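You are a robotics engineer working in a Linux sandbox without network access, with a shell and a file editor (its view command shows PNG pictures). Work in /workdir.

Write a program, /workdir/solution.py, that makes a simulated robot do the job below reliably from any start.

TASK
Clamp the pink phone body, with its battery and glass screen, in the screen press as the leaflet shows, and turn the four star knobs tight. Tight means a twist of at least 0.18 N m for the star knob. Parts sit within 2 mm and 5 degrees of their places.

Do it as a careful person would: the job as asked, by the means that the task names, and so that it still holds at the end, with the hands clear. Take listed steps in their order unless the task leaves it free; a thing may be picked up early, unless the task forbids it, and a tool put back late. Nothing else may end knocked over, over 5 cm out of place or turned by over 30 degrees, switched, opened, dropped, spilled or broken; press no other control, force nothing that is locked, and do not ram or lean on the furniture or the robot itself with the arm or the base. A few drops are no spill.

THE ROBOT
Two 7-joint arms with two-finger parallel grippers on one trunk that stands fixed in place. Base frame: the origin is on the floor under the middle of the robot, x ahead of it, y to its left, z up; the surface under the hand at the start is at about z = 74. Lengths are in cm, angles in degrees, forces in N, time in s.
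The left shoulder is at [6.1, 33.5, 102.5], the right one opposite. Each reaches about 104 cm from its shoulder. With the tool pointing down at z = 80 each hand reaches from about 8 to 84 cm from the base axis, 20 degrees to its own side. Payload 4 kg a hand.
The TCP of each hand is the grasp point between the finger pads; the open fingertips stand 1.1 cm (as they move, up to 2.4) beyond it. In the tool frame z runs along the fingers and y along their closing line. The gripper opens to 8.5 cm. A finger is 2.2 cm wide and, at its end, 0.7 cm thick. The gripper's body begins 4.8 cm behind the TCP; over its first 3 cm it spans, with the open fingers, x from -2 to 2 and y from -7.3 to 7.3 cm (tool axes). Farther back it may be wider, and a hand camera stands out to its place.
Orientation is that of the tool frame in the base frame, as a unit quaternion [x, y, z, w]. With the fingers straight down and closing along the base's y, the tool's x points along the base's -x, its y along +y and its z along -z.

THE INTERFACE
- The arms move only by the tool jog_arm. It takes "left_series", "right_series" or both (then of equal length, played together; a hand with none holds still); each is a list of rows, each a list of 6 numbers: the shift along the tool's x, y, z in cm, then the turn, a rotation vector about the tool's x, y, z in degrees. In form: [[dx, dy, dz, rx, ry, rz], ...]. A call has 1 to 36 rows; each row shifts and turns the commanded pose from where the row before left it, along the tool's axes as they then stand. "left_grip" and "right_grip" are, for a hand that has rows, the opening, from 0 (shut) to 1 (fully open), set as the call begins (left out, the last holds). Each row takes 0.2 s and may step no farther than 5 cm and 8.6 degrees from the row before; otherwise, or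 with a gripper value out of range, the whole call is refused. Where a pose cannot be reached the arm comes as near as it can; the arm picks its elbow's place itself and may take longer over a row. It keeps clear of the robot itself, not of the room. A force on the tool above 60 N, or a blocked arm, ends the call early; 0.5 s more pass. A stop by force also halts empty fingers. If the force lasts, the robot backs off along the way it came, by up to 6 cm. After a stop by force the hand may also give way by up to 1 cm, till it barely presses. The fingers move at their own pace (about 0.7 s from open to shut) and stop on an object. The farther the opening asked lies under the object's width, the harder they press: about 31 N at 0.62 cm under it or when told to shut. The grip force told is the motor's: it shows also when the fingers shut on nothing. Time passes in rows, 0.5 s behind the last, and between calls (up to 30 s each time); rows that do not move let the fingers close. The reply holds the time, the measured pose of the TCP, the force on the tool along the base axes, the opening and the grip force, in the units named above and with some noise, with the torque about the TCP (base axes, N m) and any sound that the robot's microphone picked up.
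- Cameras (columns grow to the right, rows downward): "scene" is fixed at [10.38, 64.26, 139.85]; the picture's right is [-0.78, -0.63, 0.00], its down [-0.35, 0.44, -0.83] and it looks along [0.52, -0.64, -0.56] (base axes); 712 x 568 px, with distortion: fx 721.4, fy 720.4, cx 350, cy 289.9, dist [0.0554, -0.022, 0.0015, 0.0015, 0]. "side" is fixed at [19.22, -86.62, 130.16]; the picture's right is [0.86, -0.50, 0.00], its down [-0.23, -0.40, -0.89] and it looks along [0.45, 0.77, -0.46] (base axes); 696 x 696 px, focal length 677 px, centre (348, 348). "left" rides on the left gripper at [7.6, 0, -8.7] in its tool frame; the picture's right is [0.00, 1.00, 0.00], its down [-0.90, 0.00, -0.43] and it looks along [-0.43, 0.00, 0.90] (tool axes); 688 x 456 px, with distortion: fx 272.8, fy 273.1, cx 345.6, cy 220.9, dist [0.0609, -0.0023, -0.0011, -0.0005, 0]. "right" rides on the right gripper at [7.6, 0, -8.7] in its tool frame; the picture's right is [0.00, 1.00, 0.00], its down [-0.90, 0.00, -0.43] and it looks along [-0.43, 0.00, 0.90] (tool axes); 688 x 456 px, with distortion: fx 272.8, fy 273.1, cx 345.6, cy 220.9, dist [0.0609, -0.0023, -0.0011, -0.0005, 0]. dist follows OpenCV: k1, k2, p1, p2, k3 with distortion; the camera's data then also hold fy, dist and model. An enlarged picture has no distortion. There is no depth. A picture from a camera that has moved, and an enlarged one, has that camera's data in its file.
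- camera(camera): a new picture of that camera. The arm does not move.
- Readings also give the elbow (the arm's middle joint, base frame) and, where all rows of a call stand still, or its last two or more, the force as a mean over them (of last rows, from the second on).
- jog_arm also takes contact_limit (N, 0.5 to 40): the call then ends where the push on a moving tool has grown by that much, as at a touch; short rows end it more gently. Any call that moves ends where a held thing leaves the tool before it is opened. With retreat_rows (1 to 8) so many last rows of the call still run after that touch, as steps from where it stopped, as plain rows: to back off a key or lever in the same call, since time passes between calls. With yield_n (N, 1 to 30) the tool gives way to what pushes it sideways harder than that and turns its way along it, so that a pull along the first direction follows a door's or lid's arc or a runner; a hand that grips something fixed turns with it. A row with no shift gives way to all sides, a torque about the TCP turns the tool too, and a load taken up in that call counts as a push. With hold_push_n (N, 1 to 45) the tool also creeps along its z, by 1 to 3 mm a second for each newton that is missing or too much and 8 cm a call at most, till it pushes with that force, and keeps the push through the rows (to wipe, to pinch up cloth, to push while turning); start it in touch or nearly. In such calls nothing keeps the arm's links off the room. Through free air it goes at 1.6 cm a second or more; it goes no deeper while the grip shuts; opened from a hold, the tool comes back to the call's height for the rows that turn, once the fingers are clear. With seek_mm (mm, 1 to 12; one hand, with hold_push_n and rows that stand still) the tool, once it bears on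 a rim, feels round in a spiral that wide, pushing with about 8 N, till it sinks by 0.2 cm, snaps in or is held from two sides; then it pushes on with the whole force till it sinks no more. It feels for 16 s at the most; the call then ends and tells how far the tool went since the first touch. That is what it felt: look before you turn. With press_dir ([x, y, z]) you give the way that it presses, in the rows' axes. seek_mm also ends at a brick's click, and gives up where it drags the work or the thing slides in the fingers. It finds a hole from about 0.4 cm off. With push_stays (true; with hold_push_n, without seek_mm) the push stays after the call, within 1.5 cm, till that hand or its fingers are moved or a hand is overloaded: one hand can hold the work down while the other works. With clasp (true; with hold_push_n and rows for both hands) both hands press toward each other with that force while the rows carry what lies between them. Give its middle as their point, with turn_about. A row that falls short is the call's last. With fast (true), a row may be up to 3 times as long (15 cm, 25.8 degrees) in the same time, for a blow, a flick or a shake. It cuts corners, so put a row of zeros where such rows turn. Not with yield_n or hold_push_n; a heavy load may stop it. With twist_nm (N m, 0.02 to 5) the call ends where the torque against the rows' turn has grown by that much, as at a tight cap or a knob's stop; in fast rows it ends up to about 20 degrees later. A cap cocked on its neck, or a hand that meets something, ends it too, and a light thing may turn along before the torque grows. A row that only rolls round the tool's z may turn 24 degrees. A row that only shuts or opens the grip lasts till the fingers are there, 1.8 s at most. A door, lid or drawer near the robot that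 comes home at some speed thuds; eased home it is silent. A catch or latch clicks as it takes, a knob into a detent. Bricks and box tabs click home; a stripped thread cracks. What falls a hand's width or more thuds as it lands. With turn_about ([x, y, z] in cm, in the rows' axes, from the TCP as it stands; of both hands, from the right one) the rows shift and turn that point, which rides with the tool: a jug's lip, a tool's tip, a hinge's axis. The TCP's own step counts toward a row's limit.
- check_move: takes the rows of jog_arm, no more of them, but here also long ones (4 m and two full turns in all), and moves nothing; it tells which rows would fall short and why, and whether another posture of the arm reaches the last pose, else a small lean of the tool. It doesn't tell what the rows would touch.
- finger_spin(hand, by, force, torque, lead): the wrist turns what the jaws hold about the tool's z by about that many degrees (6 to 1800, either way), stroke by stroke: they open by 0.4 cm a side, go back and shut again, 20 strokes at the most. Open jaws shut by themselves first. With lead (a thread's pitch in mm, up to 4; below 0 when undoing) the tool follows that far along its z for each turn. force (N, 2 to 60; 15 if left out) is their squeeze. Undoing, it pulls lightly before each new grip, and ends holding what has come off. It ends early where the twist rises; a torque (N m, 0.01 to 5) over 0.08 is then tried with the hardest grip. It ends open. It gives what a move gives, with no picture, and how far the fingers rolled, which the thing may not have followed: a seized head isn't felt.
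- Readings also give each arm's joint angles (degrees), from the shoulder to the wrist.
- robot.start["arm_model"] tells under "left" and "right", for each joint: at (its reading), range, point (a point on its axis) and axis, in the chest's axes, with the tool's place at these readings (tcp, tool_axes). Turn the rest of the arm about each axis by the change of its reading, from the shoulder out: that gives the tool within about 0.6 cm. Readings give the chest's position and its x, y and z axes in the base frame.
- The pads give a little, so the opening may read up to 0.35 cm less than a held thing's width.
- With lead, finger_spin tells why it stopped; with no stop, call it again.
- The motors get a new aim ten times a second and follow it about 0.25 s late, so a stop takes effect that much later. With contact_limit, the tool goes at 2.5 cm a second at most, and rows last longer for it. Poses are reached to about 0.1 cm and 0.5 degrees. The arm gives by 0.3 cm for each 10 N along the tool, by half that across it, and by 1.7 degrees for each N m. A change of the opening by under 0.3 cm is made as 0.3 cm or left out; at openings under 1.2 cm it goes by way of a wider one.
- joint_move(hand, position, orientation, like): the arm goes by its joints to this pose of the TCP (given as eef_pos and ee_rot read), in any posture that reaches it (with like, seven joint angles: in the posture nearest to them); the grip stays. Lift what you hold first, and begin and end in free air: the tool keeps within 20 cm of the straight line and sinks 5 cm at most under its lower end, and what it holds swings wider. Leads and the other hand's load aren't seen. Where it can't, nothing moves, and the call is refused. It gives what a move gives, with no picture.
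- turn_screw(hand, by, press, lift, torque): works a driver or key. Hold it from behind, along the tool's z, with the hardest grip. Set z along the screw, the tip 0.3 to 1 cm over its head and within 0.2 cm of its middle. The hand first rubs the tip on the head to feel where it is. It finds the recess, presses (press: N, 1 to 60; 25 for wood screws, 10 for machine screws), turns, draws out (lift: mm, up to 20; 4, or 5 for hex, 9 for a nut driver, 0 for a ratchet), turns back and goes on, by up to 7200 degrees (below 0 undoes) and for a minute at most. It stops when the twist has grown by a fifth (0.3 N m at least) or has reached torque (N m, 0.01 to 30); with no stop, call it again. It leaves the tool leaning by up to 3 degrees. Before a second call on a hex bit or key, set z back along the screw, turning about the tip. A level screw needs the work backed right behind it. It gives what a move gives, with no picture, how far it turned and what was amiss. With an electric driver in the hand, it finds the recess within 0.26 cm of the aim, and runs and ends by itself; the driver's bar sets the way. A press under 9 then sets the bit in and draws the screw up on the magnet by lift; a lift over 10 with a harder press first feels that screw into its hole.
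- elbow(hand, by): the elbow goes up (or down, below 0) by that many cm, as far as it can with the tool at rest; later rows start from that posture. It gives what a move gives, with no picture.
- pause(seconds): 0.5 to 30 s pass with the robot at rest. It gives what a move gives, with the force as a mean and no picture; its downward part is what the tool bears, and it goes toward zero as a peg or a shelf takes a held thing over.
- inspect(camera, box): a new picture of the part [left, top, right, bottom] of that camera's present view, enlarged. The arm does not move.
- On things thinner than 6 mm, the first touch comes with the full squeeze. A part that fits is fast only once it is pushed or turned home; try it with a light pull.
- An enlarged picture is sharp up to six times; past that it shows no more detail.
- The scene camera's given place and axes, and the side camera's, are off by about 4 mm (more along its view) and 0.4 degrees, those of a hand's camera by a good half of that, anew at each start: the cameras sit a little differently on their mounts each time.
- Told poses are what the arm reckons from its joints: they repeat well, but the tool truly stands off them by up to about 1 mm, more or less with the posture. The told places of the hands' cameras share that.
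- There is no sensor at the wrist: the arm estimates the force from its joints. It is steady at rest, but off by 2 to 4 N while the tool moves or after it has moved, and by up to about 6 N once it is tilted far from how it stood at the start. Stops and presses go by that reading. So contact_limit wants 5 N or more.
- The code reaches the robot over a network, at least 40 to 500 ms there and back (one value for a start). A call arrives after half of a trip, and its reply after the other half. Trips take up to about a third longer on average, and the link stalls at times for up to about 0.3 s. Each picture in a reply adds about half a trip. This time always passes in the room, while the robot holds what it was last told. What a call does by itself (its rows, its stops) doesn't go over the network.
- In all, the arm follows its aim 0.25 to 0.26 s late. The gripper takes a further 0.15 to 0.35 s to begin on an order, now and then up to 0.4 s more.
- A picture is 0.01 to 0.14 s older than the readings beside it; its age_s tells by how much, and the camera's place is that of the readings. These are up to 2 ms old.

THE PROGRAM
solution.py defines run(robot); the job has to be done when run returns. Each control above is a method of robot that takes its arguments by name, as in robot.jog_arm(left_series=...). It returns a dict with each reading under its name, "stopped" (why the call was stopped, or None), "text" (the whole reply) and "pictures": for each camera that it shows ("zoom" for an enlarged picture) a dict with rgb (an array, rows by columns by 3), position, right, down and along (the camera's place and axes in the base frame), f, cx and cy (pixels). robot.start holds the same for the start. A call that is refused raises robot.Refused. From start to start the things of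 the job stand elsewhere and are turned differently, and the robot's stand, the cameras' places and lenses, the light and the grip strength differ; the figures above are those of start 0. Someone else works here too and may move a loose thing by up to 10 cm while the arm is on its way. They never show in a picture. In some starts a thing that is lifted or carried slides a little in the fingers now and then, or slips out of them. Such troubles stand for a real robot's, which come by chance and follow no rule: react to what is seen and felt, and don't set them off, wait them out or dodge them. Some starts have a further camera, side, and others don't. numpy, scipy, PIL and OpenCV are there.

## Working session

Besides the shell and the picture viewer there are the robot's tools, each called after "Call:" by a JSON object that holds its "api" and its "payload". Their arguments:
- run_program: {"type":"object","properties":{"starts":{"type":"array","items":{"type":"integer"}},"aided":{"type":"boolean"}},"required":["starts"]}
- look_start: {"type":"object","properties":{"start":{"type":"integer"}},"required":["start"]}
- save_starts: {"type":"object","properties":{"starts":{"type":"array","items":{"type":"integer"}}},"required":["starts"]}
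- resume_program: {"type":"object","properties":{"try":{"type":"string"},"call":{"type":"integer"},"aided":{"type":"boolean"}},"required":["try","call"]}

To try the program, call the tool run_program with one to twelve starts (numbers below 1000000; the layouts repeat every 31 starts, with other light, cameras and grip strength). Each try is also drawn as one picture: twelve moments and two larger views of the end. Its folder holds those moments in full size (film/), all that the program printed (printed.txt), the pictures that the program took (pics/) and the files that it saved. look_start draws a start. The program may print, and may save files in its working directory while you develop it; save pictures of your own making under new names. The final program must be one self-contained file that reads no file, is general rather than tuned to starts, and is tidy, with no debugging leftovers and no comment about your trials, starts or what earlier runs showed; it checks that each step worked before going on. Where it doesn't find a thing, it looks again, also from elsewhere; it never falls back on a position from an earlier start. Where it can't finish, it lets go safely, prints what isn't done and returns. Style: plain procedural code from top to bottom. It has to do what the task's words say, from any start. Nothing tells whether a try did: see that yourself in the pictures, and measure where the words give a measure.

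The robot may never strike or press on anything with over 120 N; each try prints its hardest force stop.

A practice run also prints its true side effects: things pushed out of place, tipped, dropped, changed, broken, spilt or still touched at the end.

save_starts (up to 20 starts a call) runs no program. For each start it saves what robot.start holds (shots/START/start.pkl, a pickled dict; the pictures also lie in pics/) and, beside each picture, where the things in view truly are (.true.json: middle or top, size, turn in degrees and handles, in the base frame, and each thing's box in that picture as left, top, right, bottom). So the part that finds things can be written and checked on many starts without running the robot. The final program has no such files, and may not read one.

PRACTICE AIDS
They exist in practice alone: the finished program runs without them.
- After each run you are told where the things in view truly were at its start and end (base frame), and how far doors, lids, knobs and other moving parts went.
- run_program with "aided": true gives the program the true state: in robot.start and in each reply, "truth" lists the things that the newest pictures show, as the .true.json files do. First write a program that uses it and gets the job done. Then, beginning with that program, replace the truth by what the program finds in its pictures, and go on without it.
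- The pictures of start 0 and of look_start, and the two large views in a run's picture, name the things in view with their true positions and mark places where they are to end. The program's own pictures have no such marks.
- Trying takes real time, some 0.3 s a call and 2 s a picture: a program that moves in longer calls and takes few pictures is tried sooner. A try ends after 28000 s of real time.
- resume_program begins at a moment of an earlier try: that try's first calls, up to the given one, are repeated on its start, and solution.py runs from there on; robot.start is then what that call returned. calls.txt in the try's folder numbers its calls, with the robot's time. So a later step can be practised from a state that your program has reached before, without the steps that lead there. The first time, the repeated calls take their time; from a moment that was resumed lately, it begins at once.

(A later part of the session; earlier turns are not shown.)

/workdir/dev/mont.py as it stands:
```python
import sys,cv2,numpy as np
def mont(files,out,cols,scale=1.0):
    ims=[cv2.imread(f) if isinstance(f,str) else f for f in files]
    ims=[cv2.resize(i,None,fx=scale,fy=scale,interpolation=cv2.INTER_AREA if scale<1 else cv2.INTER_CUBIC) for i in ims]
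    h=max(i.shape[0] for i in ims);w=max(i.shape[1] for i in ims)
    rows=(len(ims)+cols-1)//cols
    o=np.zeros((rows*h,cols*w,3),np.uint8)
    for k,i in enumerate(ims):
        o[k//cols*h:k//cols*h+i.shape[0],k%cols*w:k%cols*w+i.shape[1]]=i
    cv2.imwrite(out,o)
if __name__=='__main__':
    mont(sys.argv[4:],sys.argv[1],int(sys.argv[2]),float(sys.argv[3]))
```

Call:
{"api": "run_program", "payload": {"starts": [15,18,1,2,4,7,8,9,11,19,20,21]}}

```text
start 15: the program ran to its end; ended at 538 s after 295 calls; force stops 0; side effects: none; picture: runs/023_start15/film.png
truly, at the start (base frame, cm): corner guide middle [41.3, 11.4, 75.2], turned -45.0 degrees; corner guide middle [52.7, -4.2, 75.2], turned -160.0 degrees; corner guide middle [72.6, -21.6, 75.2], turned 127.0 degrees; corner guide middle [70.4, 9.0, 75.2], turned -177.0 degrees; pink phone body middle [47.5, 37.6, 75.3], turned -9.0 degrees; slim battery middle [46.1, 28.7, 75.2], turned -9.0 degrees; glass screen middle [69.7, 38.6, 75.1], turned -21.0 degrees; foam pad middle [66.5, 30.2, 75.3], turned -21.0 degrees; pressure plate middle [54.3, -26.4, 74.5], turned -165.0 degrees; cross bar middle [64.4, -6.0, 74.5], turned -56.0 degrees; cross bar middle [83.5, -22.9, 74.5], turned 147.0 degrees; star knob middle [45.4, -8.9, 75.0], turned -126.0 degrees; star knob middle [59.1, -14.7, 75.0], turned 120.0 degrees; star knob middle [65.1, -13.8, 75.0], turned 104.0 degrees; star knob middle [73.0, -14.5, 75.0], turned 141.0 degrees; parts rest middle [46.8, 33.2, 74.5], turned -99.0 degrees
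truly, at the end (base frame, cm): corner guide middle [63.2, 15.9, 76.6], turned 0.0 degrees; corner guide middle [57.8, 4.0, 76.6], turned 180.0 degrees; corner guide middle [57.8, 15.9, 76.6], turned 90.0 degrees; corner guide middle [63.2, 4.0, 76.6], turned -90.0 degrees; pink phone body middle [60.6, 9.9, 75.9], turned -90.0 degrees; slim battery middle [60.6, 11.1, 76.1], turned -90.0 degrees; glass screen middle [64.4, 23.8, 74.7], turned -25.0 degrees; foam pad middle [66.4, 30.1, 75.3], turned -20.0 degrees; pressure plate middle [54.3, -26.4, 74.5], turned -165.0 degrees; cross bar middle [64.4, -6.0, 74.5], turned -56.0 degrees; cross bar middle [83.5, -22.9, 74.5], turned 147.0 degrees; star knob middle [45.4, -8.9, 75.0], turned -126.0 degrees; star knob middle [59.1, -14.7, 75.0], turned 120.0 degrees; star knob middle [65.1, -13.8, 75.0], turned 104.0 degrees; star knob middle [73.0, -14.5, 75.0], turned 141.0 degrees; purple cell middle [52.4, -44.5, 77.6], turned -90.0 degrees
Not finished: the fingers cannot get at the glass screen. Still to do: glass screen, foam pad, pressure plate, cross bar, star knob, tightening the star knobs.
[8 19s] POSTURE left [-18.1, 13.3, 0.6, 103.2, -0.1, 63.3, 110.9]; [244 414s] SLIPPED glass [64.79 23.6  82.91]; [246 417s] UNSEATED glass; [258 439s] NOPLAN glass; [270 468s] NOPLAN glass; [282 499s] NOPLAN glass; [295 538s] END cpu 82 real 593

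start 18: the program ran to its end; ended at 1496 s after 968 calls; force stops 0; side effects: none; picture: runs/023_start18/film.png
truly, at the start (base frame, cm): corner guide middle [72.6, -20.7, 75.2], turned -141.0 degrees; corner guide middle [46.1, -1.1, 75.2], turned -136.0 degrees; corner guide middle [81.6, -33.6, 75.2], turned 41.0 degrees; corner guide middle [67.4, -43.2, 75.2], turned -163.0 degrees; pink phone body middle [43.4, 15.9, 75.3], turned 33.0 degrees; slim battery middle [48.4, 8.4, 75.2], turned 33.0 degrees; glass screen middle [68.5, 22.9, 75.1], turned -4.0 degrees; foam pad middle [67.9, 13.9, 75.3], turned -4.0 degrees; pressure plate middle [43.1, -34.6, 74.5], turned 16.0 degrees; cross bar middle [67.5, -32.4, 74.5], turned -14.0 degrees; cross bar middle [45.1, -11.9, 74.5], turned 112.0 degrees; star knob middle [75.5, -29.7, 75.0], turned 164.0 degrees; star knob middle [54.9, -36.0, 75.0], turned -136.0 degrees; star knob middle [71.5, -1.4, 75.0], turned -27.0 degrees; star knob middle [64.8, -22.5, 75.0], turned 117.0 degrees; purple cell middle [52.4, -51.5, 77.6], turned -90.0 degrees
truly, at the end (base frame, cm): corner guide middle [63.2, -11.0, 76.6], turned -90.0 degrees; corner guide middle [57.9, -11.0, 76.6], turned -180.0 degrees; corner guide middle [57.8, 0.9, 76.6], turned 90.0 degrees; corner guide middle [63.2, 1.0, 76.6], turned 0.0 degrees; pink phone body middle [60.6, -5.1, 75.9], turned -90.0 degrees; slim battery middle [60.6, -3.9, 76.1], turned -90.0 degrees; glass screen middle [60.5, -5.0, 76.4], turned -90.0 degrees; foam pad middle [60.4, -5.1, 76.9], turned -90.0 degrees; pressure plate middle [60.5, -5.0, 77.7], turned 91.0 degrees; cross bar middle [60.4, -1.4, 78.7], turned -90.0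 degrees; cross bar middle [60.5, -8.6, 78.7], turned 90.0 degrees; star knob middle [65.3, -8.6, 80.2], turned -30.0 degrees; star knob middle [65.3, -1.4, 80.2], turned 95.0 degrees; star knob middle [55.7, -1.4, 80.2], turned -143.0 degrees; star knob middle [55.7, -8.6, 80.2], turned -24.0 degrees; purple cell middle [52.4, -51.5, 77.6], turned -90.0 degrees
Done: the phone is clamped and the four star knobs are tight.
[176 241s] SLIPPED body [49.71  8.31 83.07]; [178 244s] UNSEATED body; [200 283s] ASIDE body [36.56 -3.14 74.02] 0 0.0; [382 528s] SLIPPED bar [ 65.97 -26.01  82.98]; [384 531s] UNSEATED bar; [406 568s] ASIDE bar [44.48 -7.01 74.04] 0 0.0; [783 1305s] ROUND [37. 39. 38. 40.] [0.18 0.19 0.14 0.24]; [875 1398s] ROUND [21. 19. 23. 19.] [0.34 0.33 0.46 0.4 ]; [967 1492s] ROUND [2. 4. 2. 3.] [0.32 0.4  0.36 0.31]; [968 1496s] END cpu 84 real 1911

start 1: the program ran to its end; ended at 1715 s after 1186 calls; force stops 0; side effects: none; picture: runs/023_start1/film.png
truly, at the start (base frame, cm): corner guide middle [53.7, -10.8, 75.2], turned 179.0 degrees; corner guide middle [45.3, -12.1, 75.2], turned -110.0 degrees; corner guide middle [55.6, -16.6, 75.2], turned -104.0 degrees; corner guide middle [70.1, -28.5, 75.2], turned -87.0 degrees; pink phone body middle [50.8, 22.3, 75.3], turned 1.0 degrees; slim battery middle [51.0, 13.3, 75.2], turned 1.0 degrees; glass screen middle [71.1, 23.0, 75.1], turned 19.0 degrees; foam pad middle [74.1, 14.5, 75.3], turned 19.0 degrees; pressure plate middle [46.4, -39.2, 74.5], turned 137.0 degrees; cross bar middle [75.5, -20.4, 74.5], turned -100.0 degrees; cross bar middle [60.2, -24.6, 74.5], turned 44.0 degrees; star knob middle [68.0, -39.8, 75.0], turned 141.0 degrees; star knob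 middle [51.9, -0.2, 75.0], turned -50.0 degrees; star knob middle [83.2, -26.3, 75.0], turned -123.0 degrees; star knob middle [93.6, -32.6, 75.0], turned -26.0 degrees; parts rest middle [50.9, 17.8, 74.5], turned -89.0 degrees
truly, at the end (base frame, cm): corner guide middle [62.8, -11.0, 76.6], turned 180.0 degrees; corner guide middle [62.8, 0.9, 76.6], turned 91.0 degrees; corner guide middle [68.2, 1.0, 76.6], turned 0.0 degrees; corner guide middle [68.2, -11.0, 76.6], turned -90.0 degrees; pink phone body middle [65.5, -5.1, 75.9], turned -90.0 degrees; slim battery middle [65.6, -3.9, 76.1], turned -90.0 degrees; glass screen middle [65.5, -5.1, 76.4], turned -90.0 degrees; foam pad middle [65.5, -5.0, 76.9], turned -89.0 degrees; pressure plate middle [65.6, -4.9, 77.7], turned -90.0 degrees; cross bar middle [65.5, -8.7, 78.7], turned -90.0 degrees; cross bar middle [65.5, -1.4, 78.7], turned 90.0 degrees; star knob middle [60.7, -8.6, 80.2], turned 3.0 degrees; star knob middle [70.3, -8.6, 80.2], turned 116.0 degrees; star knob middle [60.7, -1.4, 80.2], turned 50.0 degrees; star knob middle [70.3, -1.4, 80.2], turned 133.0 degrees; yellow lead middle [45.8, 44.0, 74.2]
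Done: the phone is clamped and the four star knobs are tight.
ED battery; [223 289s] AGAIN battery; [234 306s] AGAIN battery; [255 341s] SLIPPED battery [57.44  4.37 79.31]; [279 380s] ASIDE battery [45.54 -7.02 74.01] 0 0.0; [280 382s] SLIPPED battery [45.54 -7.   78.99]; [348 484s] SLIPPED glass [68.54 10.3  82.92]; [350 487s] UNSEATED glass; [372 521s] ASIDE glass [ 45.54 -11.02  74.02] 0 0.0; [893 1431s] ROUND [46. 45. 45. 45.] [ 0.18  0.1  -0.04  0.05]; [985 1519s] ROUND [45. 45. 45. 45.] [ 0.04  0.1  -0.    0.18]; [1093 1623s] ROUND [54.  1.  1.  1.] [0.16 0.31 0.23 0.34]; [1185 1711s] ROUND [-0.  0.  1.  1.] [0.32 0.3  0.36 0.32]; [1186 1715s] END cpu 124 real 2217

start 2: the program ran to its end; ended at 1513 s after 985 calls; force stops 0; side effects: none; picture: runs/023_start2/film.png
truly, at the start (base frame, cm): corner guide middle [45.1, 15.2, 75.2], turned -165.0 degrees; corner guide middle [53.7, 17.0, 75.2], turned -45.0 degrees; corner guide middle [75.6, 18.4, 75.2], turned 59.0 degrees; corner guide middle [51.0, -9.8, 75.2], turned -170.0 degrees; pink phone body middle [51.1, 37.1, 75.3], turned 36.0 degrees; slim battery middle [56.4, 29.8, 75.2], turned 36.0 degrees; glass screen middle [69.1, 35.1, 75.1], turned -1.0 degrees; foam pad middle [69.0, 26.1, 75.3], turned -1.0 degrees; pressure plate middle [57.6, -23.0, 74.5], turned 52.0 degrees; cross bar middle [62.0, -6.2, 74.5], turned -92.0 degrees; cross bar middle [94.3, -19.0, 74.5], turned 49.0 degrees; star knob middle [44.9, -4.0, 75.0], turned -175.0 degrees; star knob middle [77.4, -1.0, 75.0], turned 52.0 degrees; star knob middle [67.6, -20.6, 75.0], turned -123.0 degrees; star knob middle [83.6, -32.4, 75.0], turned -151.0 degrees; parts rest middle [53.8, 33.5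, 74.5], turned -54.0 degrees
truly, at the end (base frame, cm): corner guide middle [68.2, 4.0, 76.6], turned -90.0 degrees; corner guide middle [68.2, 15.9, 76.6], turned 0.0 degrees; corner guide middle [62.9, 16.0, 76.6], turned 89.0 degrees; corner guide middle [62.9, 4.0, 76.6], turned -180.0 degrees; pink phone body middle [65.6, 10.0, 75.9], turned -90.0 degrees; slim battery middle [65.7, 11.1, 76.1], turned -90.0 degrees; glass screen middle [65.5, 9.9, 76.4], turned -90.0 degrees; foam pad middle [65.4, 9.9, 76.9], turned -90.0 degrees; pressure plate middle [65.5, 9.9, 77.7], turned 90.0 degrees; cross bar middle [65.6, 13.6, 78.7], turned -90.0 degrees; cross bar middle [65.6, 6.4, 78.7], turned 89.0 degrees; star knob middle [60.7, 6.4, 80.2], turned 45.0 degrees; star knob middle [70.3, 6.4, 80.2], turned -75.0 degrees; star knob middle [70.3, 13.6, 80.2], turned 111.0 degrees; star knob middle [60.7, 13.6, 80.2], turned 109.0 degrees; purple cell middle [57.4, -44.5, 77.6], turned -90.0 degrees
Done: the phone is clamped and the four star knobs are tight.
[344 460s] MISSED bar; [345 462s] AGAIN bar; [800 1331s] ROUND [42. 38. 39. 36.] [0.16 0.16 0.15 0.14]; [892 1419s] ROUND [15. 18. 20. 20.] [0.38 0.36 0.36 0.31]; [984 1509s] ROUND [2. 3. 1. 3.] [0.3  0.34 0.26 0.42]; [985 1513s] END cpu 76 real 1880

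start 4: the program ran to its end; ended at 2004 s after 1241 calls; force stops 0; side effects: none; picture: runs/023_start4/film.png
truly, at the start (base frame, cm): corner guide middle [47.9, 8.3, 75.2], turned 40.0 degrees; corner guide middle [91.8, -26.5, 75.2], turned -134.0 degrees; corner guide middle [52.1, -12.6, 75.2], turned -29.0 degrees; corner guide middle [61.9, -10.5, 75.2], turned 67.0 degrees; pink phone body middle [51.6, 33.0, 75.3], turned 13.0 degrees; slim battery middle [53.6, 24.2, 75.2], turned 13.0 degrees; glass screen middle [68.1, 37.6, 75.1], turned 11.0 degrees; foam pad middle [69.9, 28.8, 75.3], turned 11.0 degrees; pressure plate middle [52.6, -19.9, 74.5], turned 171.0 degrees; cross bar middle [47.0, -1.5, 74.5], turned 118.0 degrees; cross bar middle [78.3, 10.9, 74.5], turned -25.0 degrees; star knob middle [78.3, 0.9, 75.0], turned 94.0 degrees; star knob middle [73.1, -13.2, 75.0], turned 23.0 degrees; star knob middle [70.1, -22.8, 75.0], turned 114.0 degrees; star knob middle [79.9, -5.8, 75.0], turned -131.0 degrees; parts rest middle [52.6, 28.6, 74.5], turned -77.0 degrees
truly, at the end (base frame, cm): corner guide middle [68.2, 11.0, 76.6], turned 0.0 degrees; corner guide middle [62.8, -1.0, 76.6], turned 180.0 degrees; corner guide middle [68.2, -0.9, 76.6], turned -90.0 degrees; corner guide middle [62.8, 11.0, 76.6], turned 90.0 degrees; pink phone body middle [65.5, 5.0, 75.9], turned -90.0 degrees; slim battery middle [65.6, 6.2, 76.1], turned -90.0 degrees; glass screen middle [65.4, 5.0, 76.4], turned -90.0 degrees; foam pad middle [65.4, 5.0, 76.9], turned -90.0 degrees; pressure plate middle [65.4, 5.1, 77.7], turned -90.0 degrees; cross bar middle [65.5, 1.4, 78.7], turned 90.0 degrees; cross bar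 middle [65.5, 8.7, 78.7], turned -90.0 degrees; star knob middle [70.3, 1.4, 80.2], turned 178.0 degrees; star knob middle [60.7, 8.6, 80.2], turned -93.0 degrees; star knob middle [60.7, 1.4, 80.2], turned -40.0 degrees; star knob middle [70.3, 8.6, 80.2], turned 93.0 degrees; purple cell middle [57.4, -45.5, 77.6], turned -90.0 degrees
Done: the phone is clamped and the four star knobs are tight.
[355 525s] RETRY plate [0. 0.]; [365 534s] RETRY plate [0. 0.]; [375 543s] RETRY plate [0. 0.]; [385 552s] RETRY plate [0. 0.]; [395 561s] RETRY plate [0. 0.]; [405 570s] RETRY plate [0. 0.]; [415 580s] RETRY plate [0. 0.]; [425 588s] RETRY plate [0. 0.]; [610 891s] AGAIN knob; [626 934s] AGAIN knob; [642 978s] AGAIN knob; [658 1021s] AGAIN knob; [961 1695s] ROUND [44. 45. 45. 42.] [0.14 0.05 0.03 0.13]; [1049 1790s] ROUND [16. 32. 44. 25.] [0.47 0.42 0.12 0.33]; [1152 1902s] ROUND [11.  2. 55. 11.] [0.48 0.48 0.52 0.55]; [1240 2000s] ROUND [3. 1. 4. 2.] [0.32 0.39 0.37 0.42]; [1241 2004s] END cpu 136 real 2458

start 7: the program ran to its end; ended at 1536 s after 942 calls; force stops 0; side effects: none; picture: runs/023_start7/film.png
truly, at the start (base frame, cm): corner guide middle [49.4, 6.7, 75.2], turned 17.0 degrees; corner guide middle [79.7, -23.4, 75.2], turned -118.0 degrees; corner guide middle [41.0, -2.6, 75.2], turned 8.0 degrees; corner guide middle [36.4, -10.3, 75.2], turned -135.0 degrees; pink phone body middle [49.8, 36.0, 75.3], turned 29.0 degrees; slim battery middle [54.3, 28.1, 75.2], turned 29.0 degrees; glass screen middle [69.3, 35.7, 75.1], turned 3.0 degrees; foam pad middle [69.9, 26.7, 75.3], turned 3.0 degrees; pressure plate middle [58.9, -7.5, 74.5], turned 162.0 degrees; cross bar middle [69.5, -15.6, 74.5], turned 85.0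 degrees; cross bar middle [72.8, 4.5, 74.5], turned -2.0 degrees; star knob middle [43.4, 8.6, 75.0], turned 154.0 degrees; star knob middle [73.2, -9.2, 75.0], turned -84.0 degrees; star knob middle [61.9, -24.0, 75.0], turned -78.0 degrees; star knob middle [53.0, -19.1, 75.0], turned -125.0 degrees; parts rest middle [52.0, 32.0, 74.5], turned -61.0 degrees
truly, at the end (base frame, cm): corner guide middle [63.2, 16.0, 76.6], turned 0.0 degrees; corner guide middle [57.9, 4.0, 76.6], turned 180.0 degrees; corner guide middle [57.9, 15.9, 76.6], turned 90.0 degrees; corner guide middle [63.2, 4.0, 76.6], turned -90.0 degrees; pink phone body middle [60.6, 9.9, 75.9], turned -90.0 degrees; slim battery middle [60.7, 11.1, 76.1], turned -90.0 degrees; glass screen middle [60.5, 10.0, 76.4], turned -90.0 degrees; foam pad middle [60.5, 9.9, 76.9], turned -90.0 degrees; pressure plate middle [60.5, 10.0, 77.7], turned 90.0 degrees; cross bar middle [60.5, 6.4, 78.7], turned 90.0 degrees; cross bar middle [60.6, 13.6, 78.7], turned 90.0 degrees; star knob middle [55.7, 13.6, 80.2], turned -17.0 degrees; star knob middle [65.3, 13.6, 80.2], turned 144.0 degrees; star knob middle [55.7, 6.4, 80.2], turned 157.0 degrees; star knob middle [65.3, 6.4, 80.2], turned 92.0 degrees; purple cell middle [52.4, -44.5, 77.6], turned -90.0 degrees
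Done: the phone is clamped and the four star knobs are tight.
[178 258s] SLIPPED body [51.32 32.39 82.96]; [180 261s] UNSEATED body; [757 1331s] ROUND [44. 43. 44. 41.] [0.15 0.18 0.2  0.17]; [849 1432s] ROUND [32. 23. 23. 23.] [0.57 0.51 0.42 0.46]; [941 1533s] ROUND [4. 4. 4. 4.] [0.58 0.44 0.43 0.4 ]; [942 1536s] END cpu 68 real 1968

start 8: the program ran to its end; ended at 1389 s after 907 calls; force stops 0; side effects: none; picture: runs/023_start8/film.png
truly, at the start (base frame, cm): corner guide middle [48.6, -2.2, 75.2], turned 162.0 degrees; corner guide middle [53.2, -40.6, 75.2], turned -118.0 degrees; corner guide middle [81.0, -36.5, 75.2], turned -17.0 degrees; corner guide middle [73.3, -44.7, 75.2], turned 115.0 degrees; pink phone body middle [49.0, 25.2, 75.3], turned 8.0 degrees; slim battery middle [50.2, 16.3, 75.2], turned 8.0 degrees; glass screen middle [68.5, 25.8, 75.1], turned -25.0 degrees; foam pad middle [64.7, 17.6, 75.3], turned -25.0 degrees; pressure plate middle [54.5, -29.4, 74.5], turned 124.0 degrees; cross bar middle [70.5, 0.2, 74.5], turned 2.0 degrees; cross bar middle [68.8, -23.7, 74.5], turned -103.0 degrees; star knob middle [74.3, -13.4, 75.0], turned 20.0 degrees; star knob middle [38.5, -18.8, 75.0], turned 5.0 degrees; star knob middle [44.3, -9.3, 75.0], turned -135.0 degrees; star knob middle [65.2, -29.7, 75.0], turned -132.0 degrees; parts rest middle [49.6, 20.8, 74.5], turned -82.0 degrees
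truly, at the end (base frame, cm): corner guide middle [57.8, -10.9, 76.6], turned 180.0 degrees; corner guide middle [63.1, -10.9, 76.6], turned -90.0 degrees; corner guide middle [57.8, 1.0, 76.6], turned 90.0 degrees; corner guide middle [63.2, 1.0, 76.6], turned 0.0 degrees; pink phone body middle [60.5, -5.0, 75.9], turned -90.0 degrees; slim battery middle [60.6, -3.8, 76.1], turned -90.0 degrees; glass screen middle [60.5, -5.0, 76.4], turned -90.0 degrees; foam pad middle [60.6, -5.0, 76.9], turned -90.0 degrees; pressure plate middle [60.5, -4.9, 77.7], turned -90.0 degrees; cross bar middle [60.5, -1.4, 78.7], turned 90.0 degrees; cross bar middle [60.5, -8.6, 78.7], turned -90.0 degrees; star knob middle [65.3, -8.6, 80.2], turned -162.0 degrees; star knob middle [55.7, -1.4, 80.2], turned -107.0 degrees; star knob middle [65.3, -1.4, 80.2], turned 85.0 degrees; star knob middle [55.7, -8.6, 80.2], turned 79.0 degrees; purple cell middle [52.4, -51.5, 77.6], turned -90.0 degrees
Done: the phone is clamped and the four star knobs are tight.
[413 579s] AGAIN knob; [722 1205s] ROUND [46. 45. 43. 44.] [0.01 0.05 0.22 0.16]; [814 1295s] ROUND [19. 21. 22. 36.] [0.49 0.47 0.46 0.62]; [906 1385s] ROUND [9. 9. 8. 2.] [0.44 0.51 0.5  0.51]; [907 1389s] END cpu 72 real 1790

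start 9: the program ran to its end; ended at 1570 s after 806 calls; force stops 0; side effects: none; picture: runs/023_start9/film.png
truly, at the start (base frame, cm): corner guide middle [48.1, 19.2, 75.2], turned -133.0 degrees; corner guide middle [56.9, -4.0, 75.2], turned 83.0 degrees; corner guide middle [44.4, -5.2, 75.2], turned -137.0 degrees; corner guide middle [72.8, 5.1, 75.2], turned 152.0 degrees; pink phone body middle [49.8, 40.6, 75.3], turned 17.0 degrees; slim battery middle [52.4, 31.9, 75.2], turned 17.0 degrees; glass screen middle [69.9, 37.5, 75.1], turned -21.0 degrees; foam pad middle [66.7, 29.1, 75.3], turned -21.0 degrees; pressure plate middle [54.0, -16.0, 74.5], turned 18.0 degrees; cross bar middle [42.0, 4.8, 74.5], turned 45.0 degrees; cross bar middle [66.8, -8.2, 74.5], turned 86.0 degrees; star knob middle [57.5, -25.7, 75.0], turned 117.0 degrees; star knob middle [66.2, -29.6, 75.0], turned 170.0 degrees; star knob middle [67.7, -21.5, 75.0], turned -105.0 degrees; star knob middle [75.4, -21.1, 75.0], turned -89.0 degrees; parts rest middle [51.1, 36.3, 74.5], turned -73.0 degrees
truly, at the end (base frame, cm): corner guide middle [57.9, 4.0, 76.6], turned -180.0 degrees; corner guide middle [57.9, 16.0, 76.6], turned 89.0 degrees; corner guide middle [63.2, 4.0, 76.6], turned -90.0 degrees; corner guide middle [63.2, 16.0, 76.6], turned 0.0 degrees; pink phone body middle [60.6, 9.9, 75.9], turned -90.0 degrees; slim battery middle [60.7, 11.1, 76.1], turned -90.0 degrees; glass screen middle [60.5, 10.0, 76.4], turned -90.0 degrees; foam pad middle [60.5, 10.0, 76.9], turned -90.0 degrees; pressure plate middle [60.6, 10.0, 77.7], turned 90.0 degrees; cross bar middle [60.6, 13.6, 78.7], turned 90.0 degrees; cross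 bar middle [60.6, 6.4, 78.7], turned 90.0 degrees; star knob middle [65.4, 6.4, 80.2], turned -19.0 degrees; star knob middle [65.3, 13.6, 80.2], turned 109.0 degrees; star knob middle [55.7, 13.6, 80.2], turned 167.0 degrees; star knob middle [55.8, 6.4, 80.2], turned 162.0 degrees; purple cell middle [52.4, -44.5, 77.6], turned -90.0 degrees
Done: the phone is clamped and the four star knobs are tight.
[717 1448s] ROUND [42. 43. 44. 41.] [0.2  0.19 0.14 0.14]; [805 1566s] ROUND [19. 23. 19. 24.] [0.45 0.46 0.42 0.48]; [806 1570s] END cpu 53 real 1933

start 11: the program ran to its end; ended at 1651 s after 956 calls; force stops 0; side effects: none; picture: runs/023_start11/film.png
truly, at the start (base frame, cm): corner guide middle [49.1, 11.0, 75.2], turned -141.0 degrees; corner guide middle [77.2, -4.7, 75.2], turned -116.0 degrees; corner guide middle [76.3, -15.5, 75.2], turned -71.0 degrees; corner guide middle [53.3, -0.1, 75.2], turned 12.0 degrees; pink phone body middle [55.5, 36.0, 75.3], turned 10.0 degrees; slim battery middle [57.0, 27.1, 75.2], turned 10.0 degrees; glass screen middle [71.5, 30.7, 75.1], turned 21.0 degrees; foam pad middle [74.7, 22.3, 75.3], turned 21.0 degrees; pressure plate middle [40.9, -23.5, 74.5], turned 14.0 degrees; cross bar middle [55.0, 9.5, 74.5], turned 176.0 degrees; cross bar middle [62.6, -19.7, 74.5], turned -52.0 degrees; star knob middle [76.8, 6.0, 75.0], turned -109.0 degrees; star knob middle [40.1, 0.7, 75.0], turned -5.0 degrees; star knob middle [45.4, -7.1, 75.0], turned -59.0 degrees; star knob middle [75.6, -20.3, 75.0], turned 79.0 degrees; parts rest middle [56.3, 31.5, 74.5], turned -80.0 degrees
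truly, at the end (base frame, cm): corner guide middle [62.8, -1.0, 76.6], turned 180.0 degrees; corner guide middle [68.2, 11.0, 76.6], turned 0.0 degrees; corner guide middle [68.1, -1.0, 76.6], turned -90.0 degrees; corner guide middle [62.8, 11.0, 76.6], turned 90.0 degrees; pink phone body middle [65.5, 5.0, 75.9], turned -90.0 degrees; slim battery middle [65.6, 6.1, 76.1], turned -90.0 degrees; glass screen middle [65.4, 5.0, 76.4], turned -90.0 degrees; foam pad middle [65.4, 5.0, 76.9], turned -90.0 degrees; pressure plate middle [65.5, 4.9, 77.7], turned -90.0 degrees; cross bar middle [65.5, 8.7, 78.7], turned -91.0 degrees; cross bar middle [65.5, 1.4, 78.7], turned -90.0 degrees; star knob middle [70.3, 1.4, 80.2], turned 31.0 degrees; star knob middle [70.3, 8.6, 80.2], turned -132.0 degrees; star knob middle [60.7, 1.4, 80.2], turned 159.0 degrees; star knob middle [60.7, 8.6, 80.2], turned -15.0 degrees; purple cell middle [57.4, -45.5, 77.6], turned -90.0 degrees
Done: the phone is clamped and the four star knobs are tight.
[96 145s] MISSED guide; [97 147s] AGAIN guide; [771 1430s] ROUND [39. 39. 45. 39.] [0.15 0.15 0.09 0.14]; [863 1538s] ROUND [18. 20. 39. 21.] [0.41 0.36 0.29 0.4 ]; [955 1647s] ROUND [4. 2. 2. 2.] [0.37 0.38 0.29 0.34]; [956 1651s] END cpu 68 real 2142

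start 19: the program ran to its end; ended at 1260 s after 842 calls; force stops 0; side effects: none; picture: runs/023_start19/film.png
truly, at the start (base frame, cm): corner guide middle [78.8, -36.7, 75.2], turned 163.0 degrees; corner guide middle [51.7, -45.3, 75.2], turned 118.0 degrees; corner guide middle [59.1, -19.6, 75.2], turned 94.0 degrees; corner guide middle [74.3, -12.2, 75.2], turned 32.0 degrees; pink phone body middle [42.3, 8.0, 75.3], turned 30.0 degrees; slim battery middle [46.8, 0.2, 75.2], turned 30.0 degrees; glass screen middle [63.4, 26.4, 75.1], turned -10.0 degrees; foam pad middle [61.8, 17.5, 75.3], turned -10.0 degrees; pressure plate middle [61.7, -33.7, 74.5], turned -5.0 degrees; cross bar middle [47.4, -31.4, 74.5], turned -155.0 degrees; cross bar middle [44.7, -15.1, 74.5], turned 99.0 degrees; star knob middle [73.2, -26.3, 75.0], turned 164.0 degrees; star knob middle [66.8, -41.5, 75.0], turned -74.0 degrees; star knob middle [61.2, -25.5, 75.0], turned 72.0 degrees; star knob middle [67.6, -18.6, 75.0], turned 104.0 degrees; parts rest middle [44.6, 4.1, 74.5], turned -60.0 degrees
truly, at the end (base frame, cm): corner guide middle [63.2, -11.0, 76.6], turned -90.0 degrees; corner guide middle [57.8, -11.0, 76.6], turned 179.0 degrees; corner guide middle [57.9, 1.0, 76.6], turned 90.0 degrees; corner guide middle [63.2, 1.0, 76.6], turned 0.0 degrees; pink phone body middle [60.5, -5.0, 75.9], turned -90.0 degrees; slim battery middle [60.6, -3.8, 76.1], turned -90.0 degrees; glass screen middle [60.6, -5.0, 76.4], turned -90.0 degrees; foam pad middle [60.5, -5.1, 76.9], turned -90.0 degrees; pressure plate middle [60.6, -4.9, 77.7], turned 90.0 degrees; cross bar middle [60.5, -1.4, 78.7], turned -90.0 degrees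; cross bar middle [60.5, -8.6, 78.7], turned 89.0 degrees; star knob middle [55.7, -8.6, 80.2], turned 34.0 degrees; star knob middle [65.3, -8.6, 80.2], turned 149.0 degrees; star knob middle [55.7, -1.4, 80.2], turned -20.0 degrees; star knob middle [65.3, -1.4, 80.2], turned -24.0 degrees; purple cell middle [52.4, -51.5, 77.6], turned -90.0 degrees
Done: the phone is clamped and the four star knobs are tight.
[97 120s] MISSED guide; [98 122s] AGAIN guide; [285 367s] SLIPPED foam [61.8  17.54 78.67]; [287 370s] UNSEATED foam; [749 1171s] ROUND [43. 41. 42. 39.] [0.21 0.22 0.16 0.13]; [841 1256s] ROUND [17. 18. 19. 22.] [0.42 0.44 0.43 0.37]; [842 1260s] END cpu 78 real 1672

start 20: the program ran to its end; ended at 1626 s after 916 calls; force stops 0; side effects: none; picture: runs/023_start20/film.png
truly, at the start (base frame, cm): corner guide middle [49.6, 7.7, 75.2], turned 95.0 degrees; corner guide middle [50.4, -1.7, 75.2], turned 63.0 degrees; corner guide middle [66.1, -25.9, 75.2], turned 23.0 degrees; corner guide middle [71.9, -13.2, 75.2], turned -94.0 degrees; pink phone body middle [48.6, 40.5, 75.3], turned 29.0 degrees; slim battery middle [52.9, 32.6, 75.2], turned 29.0 degrees; glass screen middle [68.6, 39.8, 75.1], turned -9.0 degrees; foam pad middle [67.2, 31.0, 75.3], turned -9.0 degrees; pressure plate middle [41.9, -11.8, 74.5], turned 114.0 degrees; cross bar middle [54.7, -18.7, 74.5], turned -158.0 degrees; cross bar middle [70.6, -7.0, 74.5], turned -112.0 degrees; star knob middle [66.6, -15.1, 75.0], turned -139.0 degrees; star knob middle [83.6, -26.0, 75.0], turned 45.0 degrees; star knob middle [73.1, -26.1, 75.0], turned -36.0 degrees; star knob middle [74.0, 8.2, 75.0], turned -39.0 degrees; press base middle [60.5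, 10.0, 76.9], turned -90.0 degrees
truly, at the end (base frame, cm): corner guide middle [57.9, 4.0, 76.6], turned 180.0 degrees; corner guide middle [57.9, 15.9, 76.6], turned 89.0 degrees; corner guide middle [63.2, 15.9, 76.6], turned 0.0 degrees; corner guide middle [63.2, 4.0, 76.6], turned -90.0 degrees; pink phone body middle [60.6, 9.9, 75.9], turned -90.0 degrees; slim battery middle [60.6, 11.1, 76.1], turned -90.0 degrees; glass screen middle [60.6, 9.9, 76.4], turned -90.0 degrees; foam pad middle [60.5, 9.9, 76.9], turned -90.0 degrees; pressure plate middle [60.6, 9.9, 77.7], turned 90.0 degrees; cross bar middle [60.6, 13.6, 78.7], turned -90.0 degrees; cross bar middle [60.6, 6.4, 78.7], turned -90.0 degrees; star knob middle [55.7, 6.4, 80.2], turned 97.0 degrees; star knob middle [55.7, 13.6, 80.2], turned -77.0 degrees; star knob middle [65.3, 6.4, 80.2], turned -147.0 degrees; star knob middle [65.3, 13.6, 80.2], turned 149.0 degrees; purple cell middle [52.4, -44.5, 77.6], turned -90.0 degrees
Done: the phone is clamped and the four star knobs are tight.
[299 489s] RETRY plate [0. 0.]; [731 1393s] ROUND [45. 43. 43. 40.] [0.2  0.18 0.22 0.24]; [823 1507s] ROUND [29. 23. 21. 24.] [0.38 0.43 0.49 0.53]; [915 1622s] ROUND [2. 4. 5. 4.] [0.38 0.35 0.32 0.4 ]; [916 1626s] END cpu 59 real 1989

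start 21: the program ran to its end; ended at 1984 s after 1048 calls; force stops 0; side effects: none; picture: runs/023_start21/film.png
truly, at the start (base frame, cm): corner guide middle [48.2, 15.2, 75.2], turned 68.0 degrees; corner guide middle [46.3, -29.2, 75.2], turned 69.0 degrees; corner guide middle [54.4, 11.5, 75.2], turned 12.0 degrees; corner guide middle [54.8, -18.2, 75.2], turned 156.0 degrees; pink phone body middle [55.0, 32.7, 75.3], turned -22.0 degrees; slim battery middle [51.7, 24.3, 75.2], turned -22.0 degrees; glass screen middle [75.2, 34.0, 75.1], turned -20.0 degrees; foam pad middle [72.1, 25.6, 75.3], turned -20.0 degrees; pressure plate middle [41.9, 4.5, 74.5], turned 156.0 degrees; cross bar middle [84.1, -28.3, 74.5], turned 178.0 degrees; cross bar middle [66.1, -16.7, 74.5], turned 160.0 degrees; star knob middle [79.6, -20.6, 75.0], turned 0.0 degrees; star knob middle [59.4, -23.9, 75.0], turned 78.0 degrees; star knob middle [76.7, -11.0, 75.0], turned 141.0 degrees; star knob middle [73.9, -29.1, 75.0], turned 143.0 degrees; parts rest middle [53.3, 28.5, 74.5], turned -112.0 degrees
truly, at the end (base frame, cm): corner guide middle [62.8, 11.0, 76.6], turned 90.0 degrees; corner guide middle [68.1, -1.0, 76.6], turned -90.0 degrees; corner guide middle [68.2, 10.9, 76.6], turned 0.0 degrees; corner guide middle [62.8, -1.0, 76.6], turned 180.0 degrees; pink phone body middle [65.5, 4.9, 75.9], turned -90.0 degrees; slim battery middle [65.6, 6.1, 76.1], turned -90.0 degrees; glass screen middle [65.4, 5.0, 76.4], turned -90.0 degrees; foam pad middle [65.5, 5.0, 76.9], turned -90.0 degrees; pressure plate middle [65.5, 5.0, 77.7], turned 90.0 degrees; cross bar middle [65.5, 8.6, 78.7], turned -90.0 degrees; cross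 bar middle [65.4, 1.4, 78.7], turned 89.0 degrees; star knob middle [70.2, 1.4, 80.2], turned 139.0 degrees; star knob middle [60.7, 8.6, 80.2], turned -37.0 degrees; star knob middle [70.3, 8.6, 80.2], turned 43.0 degrees; star knob middle [60.6, 1.4, 80.2], turned 32.0 degrees; purple cell middle [57.4, -45.5, 77.6], turned -90.0 degrees
Done: the phone is clamped and the four star knobs are tight.
[177 296s] SLIPPED body [62.25 13.5  82.99]; [179 300s] UNSEATED body; [202 354s] ASIDE body [41.49 -8.96 74.04] 0 0.0; [305 530s] SLIPPED glass [65.85  5.06 78.92]; [320 553s] SLIPPED foam [70.83 21.44 83.11]; [322 557s] UNSEATED foam; [369 638s] SLIPPED plate [43.18  4.61 85.09]; [371 641s] UNSEATED plate; [866 1736s] ROUND [43. 45. 45. 43.] [0.17 0.13 0.17 0.14]; [958 1860s] ROUND [18. 22. 44. 31.] [0.52 0.5  0.22 0.45]; [1047 1979s] ROUND [1. 1. 8. 4.] [0.34 0.37 0.28 0.46]; [1048 1983s] END cpu 97 real 2405
```

```bash
cd /workdir; dev/lg 023_start15 232 300 200; python dev/mont.py view/a.png 3 0.8 $(ls runs/023_start15/dbg_*fallen*glass* | head -3) $(ls runs/023_start15/dbg_*scan* | head -1)
```

```text
[232] press [0.04 0.08 0 0.02 0.08 -0.11] 0.81 0.6 57.14
[233] PLACED battery [0.01 0.06 -0.07 -0.04 0.03 0.18] 0.9 0.9 0.62
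[233] PLAN glass left [-0.03 0 -1.98 0 0 0.] 7.2 [69.75 38.62 74.94] 0 ['seat']
[235] sight glass [69.69 38.6 74.94] [0.05 0.04 0.01 0 -0.01 -0.04] 0.77 0.63 44.95 1.0
[241] gripped 5.8 30.3 [0.01 -0.01 -0.08 -0.13 -0.09 0.07]
[243] held glass [-0.04 0 -0.01 -0.04 -0.24 -0.27] 0.95 0.94 1.0 5.8
[244] <jog_arm> stopped in row 7 held thing left the tool
[244] SLIPPED glass [64.79 23.6 82.91]
[246] UNSEATED glass
[258] fallen glass [64.4 23.76 74.44] 11 155 0.73 0.76 0.7 [0 0.1 -0.1 0.3 -0.2 -0.2]
[258] NOPLAN glass
[270] fallen glass [64.42 23.84 74.52] 11 155 0.8 0.82 0.77 [0 0 0 0.2 -0.1 -0.1]
[270] NOPLAN glass
[282] fallen glass [64.42 23.82 74.52] 11 155 0.81 0.81 0.78 [0 0 0 0.3 0.4 179.9]
[282] NOPLAN glass
[294] fallen glass [64.41 23.83 74.57] 12 -25 0.77 0.67 0.66 [0 0 0 -0.3 -0.2 0.1]
[295] END
```

View /workdir/view/a.png

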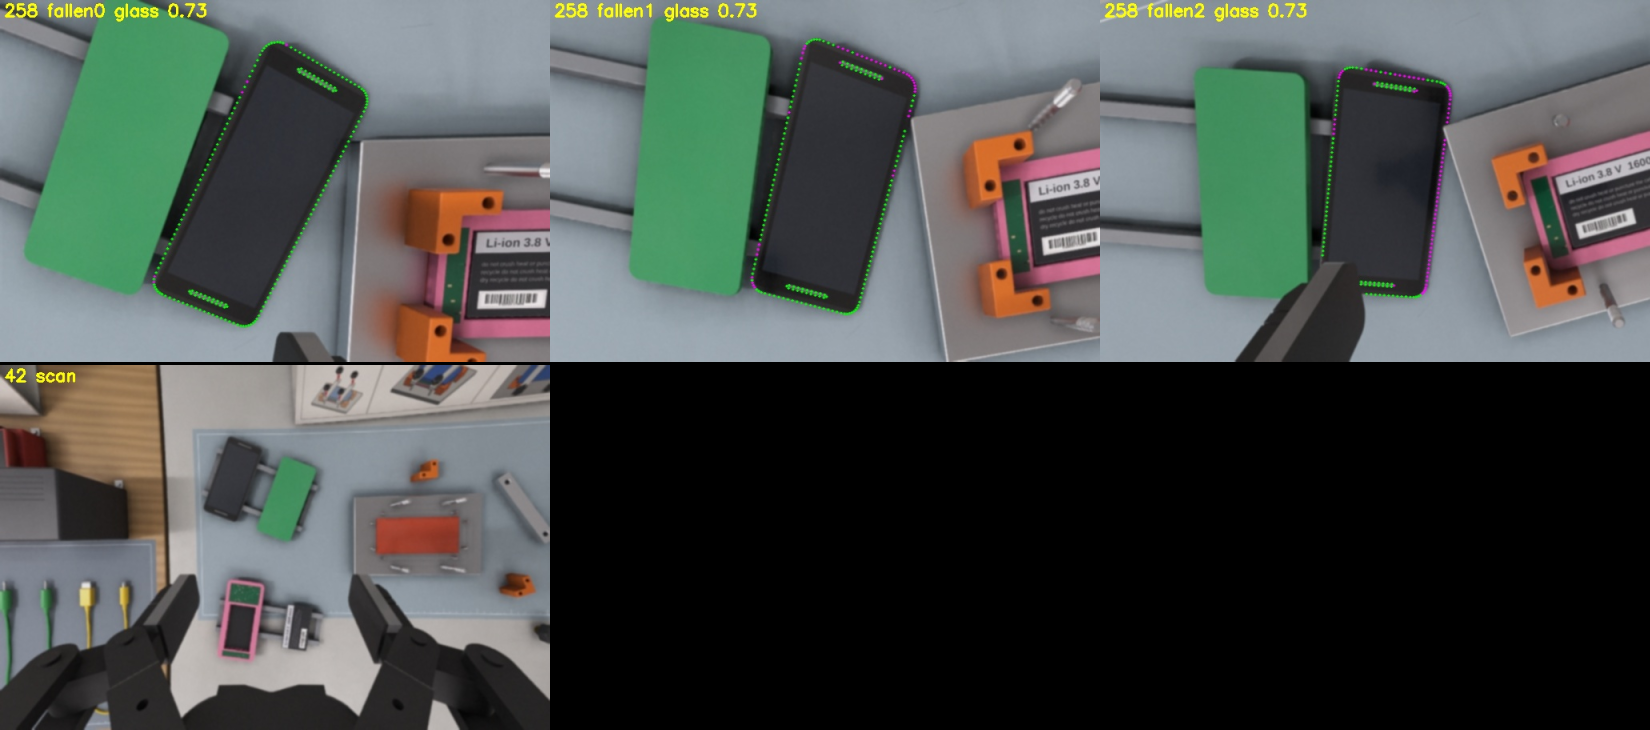

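```bash
cd /workdir; grep calibrated runs/023_start4/log.txt; dev/lg 023_start4 325 445 150 | grep -v "<jog" | cut -c1-120 | head -100
```

```text
[21 23s] calibrated left [ 0.05 -0.24 -0.21  0.01 -0.17  0.04] [-4.97 65.5  73.92 -0.17  0.11 -0.05] [0.74 0.69 0.83 0.72 0.8  0.72]
[37 45s] calibrated right [ 0.02 -0.13 -0.16  0.11  0.09  0.19] [-5.01 65.49 73.91 -0.27 -0.13  0.11] [0.75 0.9  0.83 0.92 0.78 0.92]
[325] PLACED foam [0.06 -0.01 -0.04 0.34 0.28 0.13] 0.94 0.89 1.0
[325] PLAN plate right [0 0 -2.2 0 0 0.] 7.2 [52.72 -19.92 73.9] 0 ['seat']
[328] sight plate [52.55 -19.9 73.89] [0.17 0.01 -0.01 0 0.05 0.04] 0.85 0.69 37.05 1.0
[334] gripped 5.8 32.8 [-0.01 0.01 -0.01 -0.01 -0.11 -0.14]
[336] held plate [0.05 -0.02 0.02 -0.07 0.08 -0.23] 0.88 0.8 1.0 5.8
[338] held plate [0.01 0.02 0 0.09 0.12 0.16] 0.85 0.81 1.0 5.8
[339] press [0.01 -0.02 0.01 0.03 0.09 -0.04] 0.75 0.57 97.86
[343] hover [0.03 0.06 0.77 0.09 0.03 0.22] [1.3 -0.4 -0.6]
[344] entered [0.02 0.09 0.41 0.33 0.44 0.14] 0.6 [-0.6 -1.8 4.]
[345] held plate [0 0 0 0.07 0.04 -0.03] 0.82 0.81 1.0 5.8
[345] RETRY plate [0 0.]
[348] held plate [0 0 -0.01 -0.03 -0.01 0.06] 0.84 0.81 1.0 5.8
[349] press [0 0 0 0.01 -0.07 -0.05] 0.7 0.5 98.6
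[353] hover [0.04 0.02 0.77 0.06 -0.19 0.24] [1.5 0.4 -1.7]
[354] entered [0.01 0.02 0.48 -0.02 -0.1 -0.24] 0.6 [1.5 -0.8 0.6]
[355] held plate [0 0 0 -0.04 0.19 0.01] 0.83 0.81 1.0 5.8
[355] RETRY plate [0 0.]
[358] held plate [0 0 0 -0.01 0.01 -0.] 0.84 0.81 1.0 5.8
[359] press [0.01 0 0 0.01 -0.04 -0.05] 0.71 0.49 98.06
[363] hover [-0.08 0.03 0.77 0.02 0.14 0.26] [1.3 0.7 -1.5]
[364] entered [-0.03 0.09 0.44 0.26 0.39 0.18] 0.6 [0.7 1.2 -0.6]
[365] held plate [0 0 0 -0.03 0.02 -0.07] 0.81 0.81 1.0 5.8
[365] RETRY plate [0 0.]
[368] held plate [0 0 0 0.01 0.04 0.08] 0.85 0.81 1.0 5.8
[369] press [-0.01 -0.02 0 0 -0.02 -0.03] 0.69 0.59 96.63
[373] hover [0.02 0.01 0.77 0 -0.14 0.16] [2.4 1.6 -1.9]
[374] entered [0.01 0.04 0.58 0.08 0.1 0.16] 0.6 [1.5 -0.3 -1.]
[375] held plate [0 0 0 -0.02 0.1 0.01] 0.82 0.81 1.0 5.8
[375] RETRY plate [0 0.]
[378] held plate [0 0 0 0.01 0.05 0.] 0.84 0.81 1.0 5.8
[379] press [-0.02 -0.03 0 -0.03 0 -0.05] 0.7 0.57 96.98
[383] hover [0.05 0 0.84 0.02 0.15 -0.29] [1.2 0 -1.]
[384] entered [0.05 0.05 0.44 0.1 0.39 -0.21] 0.6 [1.2 -1.2 0.4]
[385] held plate [0 0 0 -0.04 0 -0.02] 0.82 0.81 1.0 5.8
[385] RETRY plate [0 0.]
[388] held plate [0 0 0 -0.01 -0.01 0.03] 0.84 0.81 1.0 5.8
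[389] press [0 0.01 0 -0.02 -0.1 -0.05] 0.7 0.49 98.17
[393] hover [-0.02 0.02 0.77 -0.36 -0.24 -0.37] [2.1 0 -1.2]
[394] entered [-0.04 0.01 0.51 -0.2 0.25 -0.36] 0.6 [0.8 0 -0.4]
[395] held plate [0 0 0 0.02 0.1 -0.] 0.83 0.81 1.0 5.8
[395] RETRY plate [0 0.]
[398] held plate [0 0 0 0.04 0.02 0.02] 0.84 0.81 1.0 5.8
[399] press [-0.01 0.01 0 -0.03 -0.02 -0.07] 0.69 0.44 98.17
[403] hover [0 0.01 0.75 0.19 -0.04 -0.01] [1. 0.5 -1.1]
[404] entered [-0.02 0.06 0.43 0.27 0.36 0.15] 0.6 [-0.8 -1.8 2.9]
[405] held plate [0 -0.01 0.01 -0.02 0.04 -0.08] 0.81 0.81 1.0 5.8
[405] RETRY plate [0 0.]
[408] held plate [0 0.01 -0.01 0.02 -0.03 0.07] 0.84 0.81 1.0 5.8
[409] press [-0.01 -0.01 0 -0.01 -0.11 -0.05] 0.72 0.6 97.08
[413] hover [-0.01 0.01 0.78 0.18 0.06 -0.04] [1.4 -0.1 -0.6]
[414] entered [-0.01 0.09 0.59 0.1 -0.02 -0.04] 0.6 [0.7 -0.6 -1.]
[415] held plate [0 0 0 -0.05 0.29 -0.02] 0.82 0.8 1.0 5.8
[415] RETRY plate [0 0.]
[418] held plate [0 0.01 -0.01 -0.03 -0.03 0.02] 0.84 0.81 1.0 5.8
[419] press [0 -0.02 0 0 -0.05 -0.04] 0.7 0.51 98.38
[423] hover [0.01 0 0.78 -0.08 0.1 -0.05] [2. 0.2 -0.4]
[424] entered [0.03 0.04 0.49 0.08 0.27 -0.05] 0.6 [-0.4 -1.7 3.4]
[425] held plate [0 0 0 -0.02 0.02 0.] 0.82 0.81 1.0 5.8
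[425] RETRY plate [0 0.]
[428] held plate [0 0 0 0.01 0.05 0.04] 0.84 0.81 1.0 5.8
[429] press [-0.01 -0.01 0 -0.04 -0.02 -0.06] 0.7 0.51 98.06
[433] hover [0.05 -0.04 0.77 -0.13 -0.09 0.01] [1.6 0.4 -0.3]
[434] entered [0.05 0.02 0.06 -0.13 -0.09 0.01] 0.6 [1.3 0.5 -0.8]
[435] held plate [0 0 0.01 -0.02 0.01 -0.04] 0.81 0.8 1.0 5.8
[437] pushed 6 [0.03 0.02 -0.05 -0.07 0.16 -0.02] [1.7 1.2 1.5]
[438] held plate [-0.14 0 0.02 -0.01 -0.69 -0.01] 0.91 0.9 1.0 5.8
[441] press [-0.02 0.02 0 0.03 -0.09 0.01] 0.67 0.58 133.77
[442] PLACED plate [-0.05 -0.04 -0.12 -0.01 -0.51 -0.14] 0.87 0.74 1.0
[442] PLAN bar right [0 0 -2.69 0 0 -180.] 3.2 [47.03 -1.46 73.91] 0 ['seat']
[444] sight bar [46.99 -1.48 73.92] [-0.04 0 0.01 0 0.02 -0.06] 0.93 0.82 35.37 1.0
```

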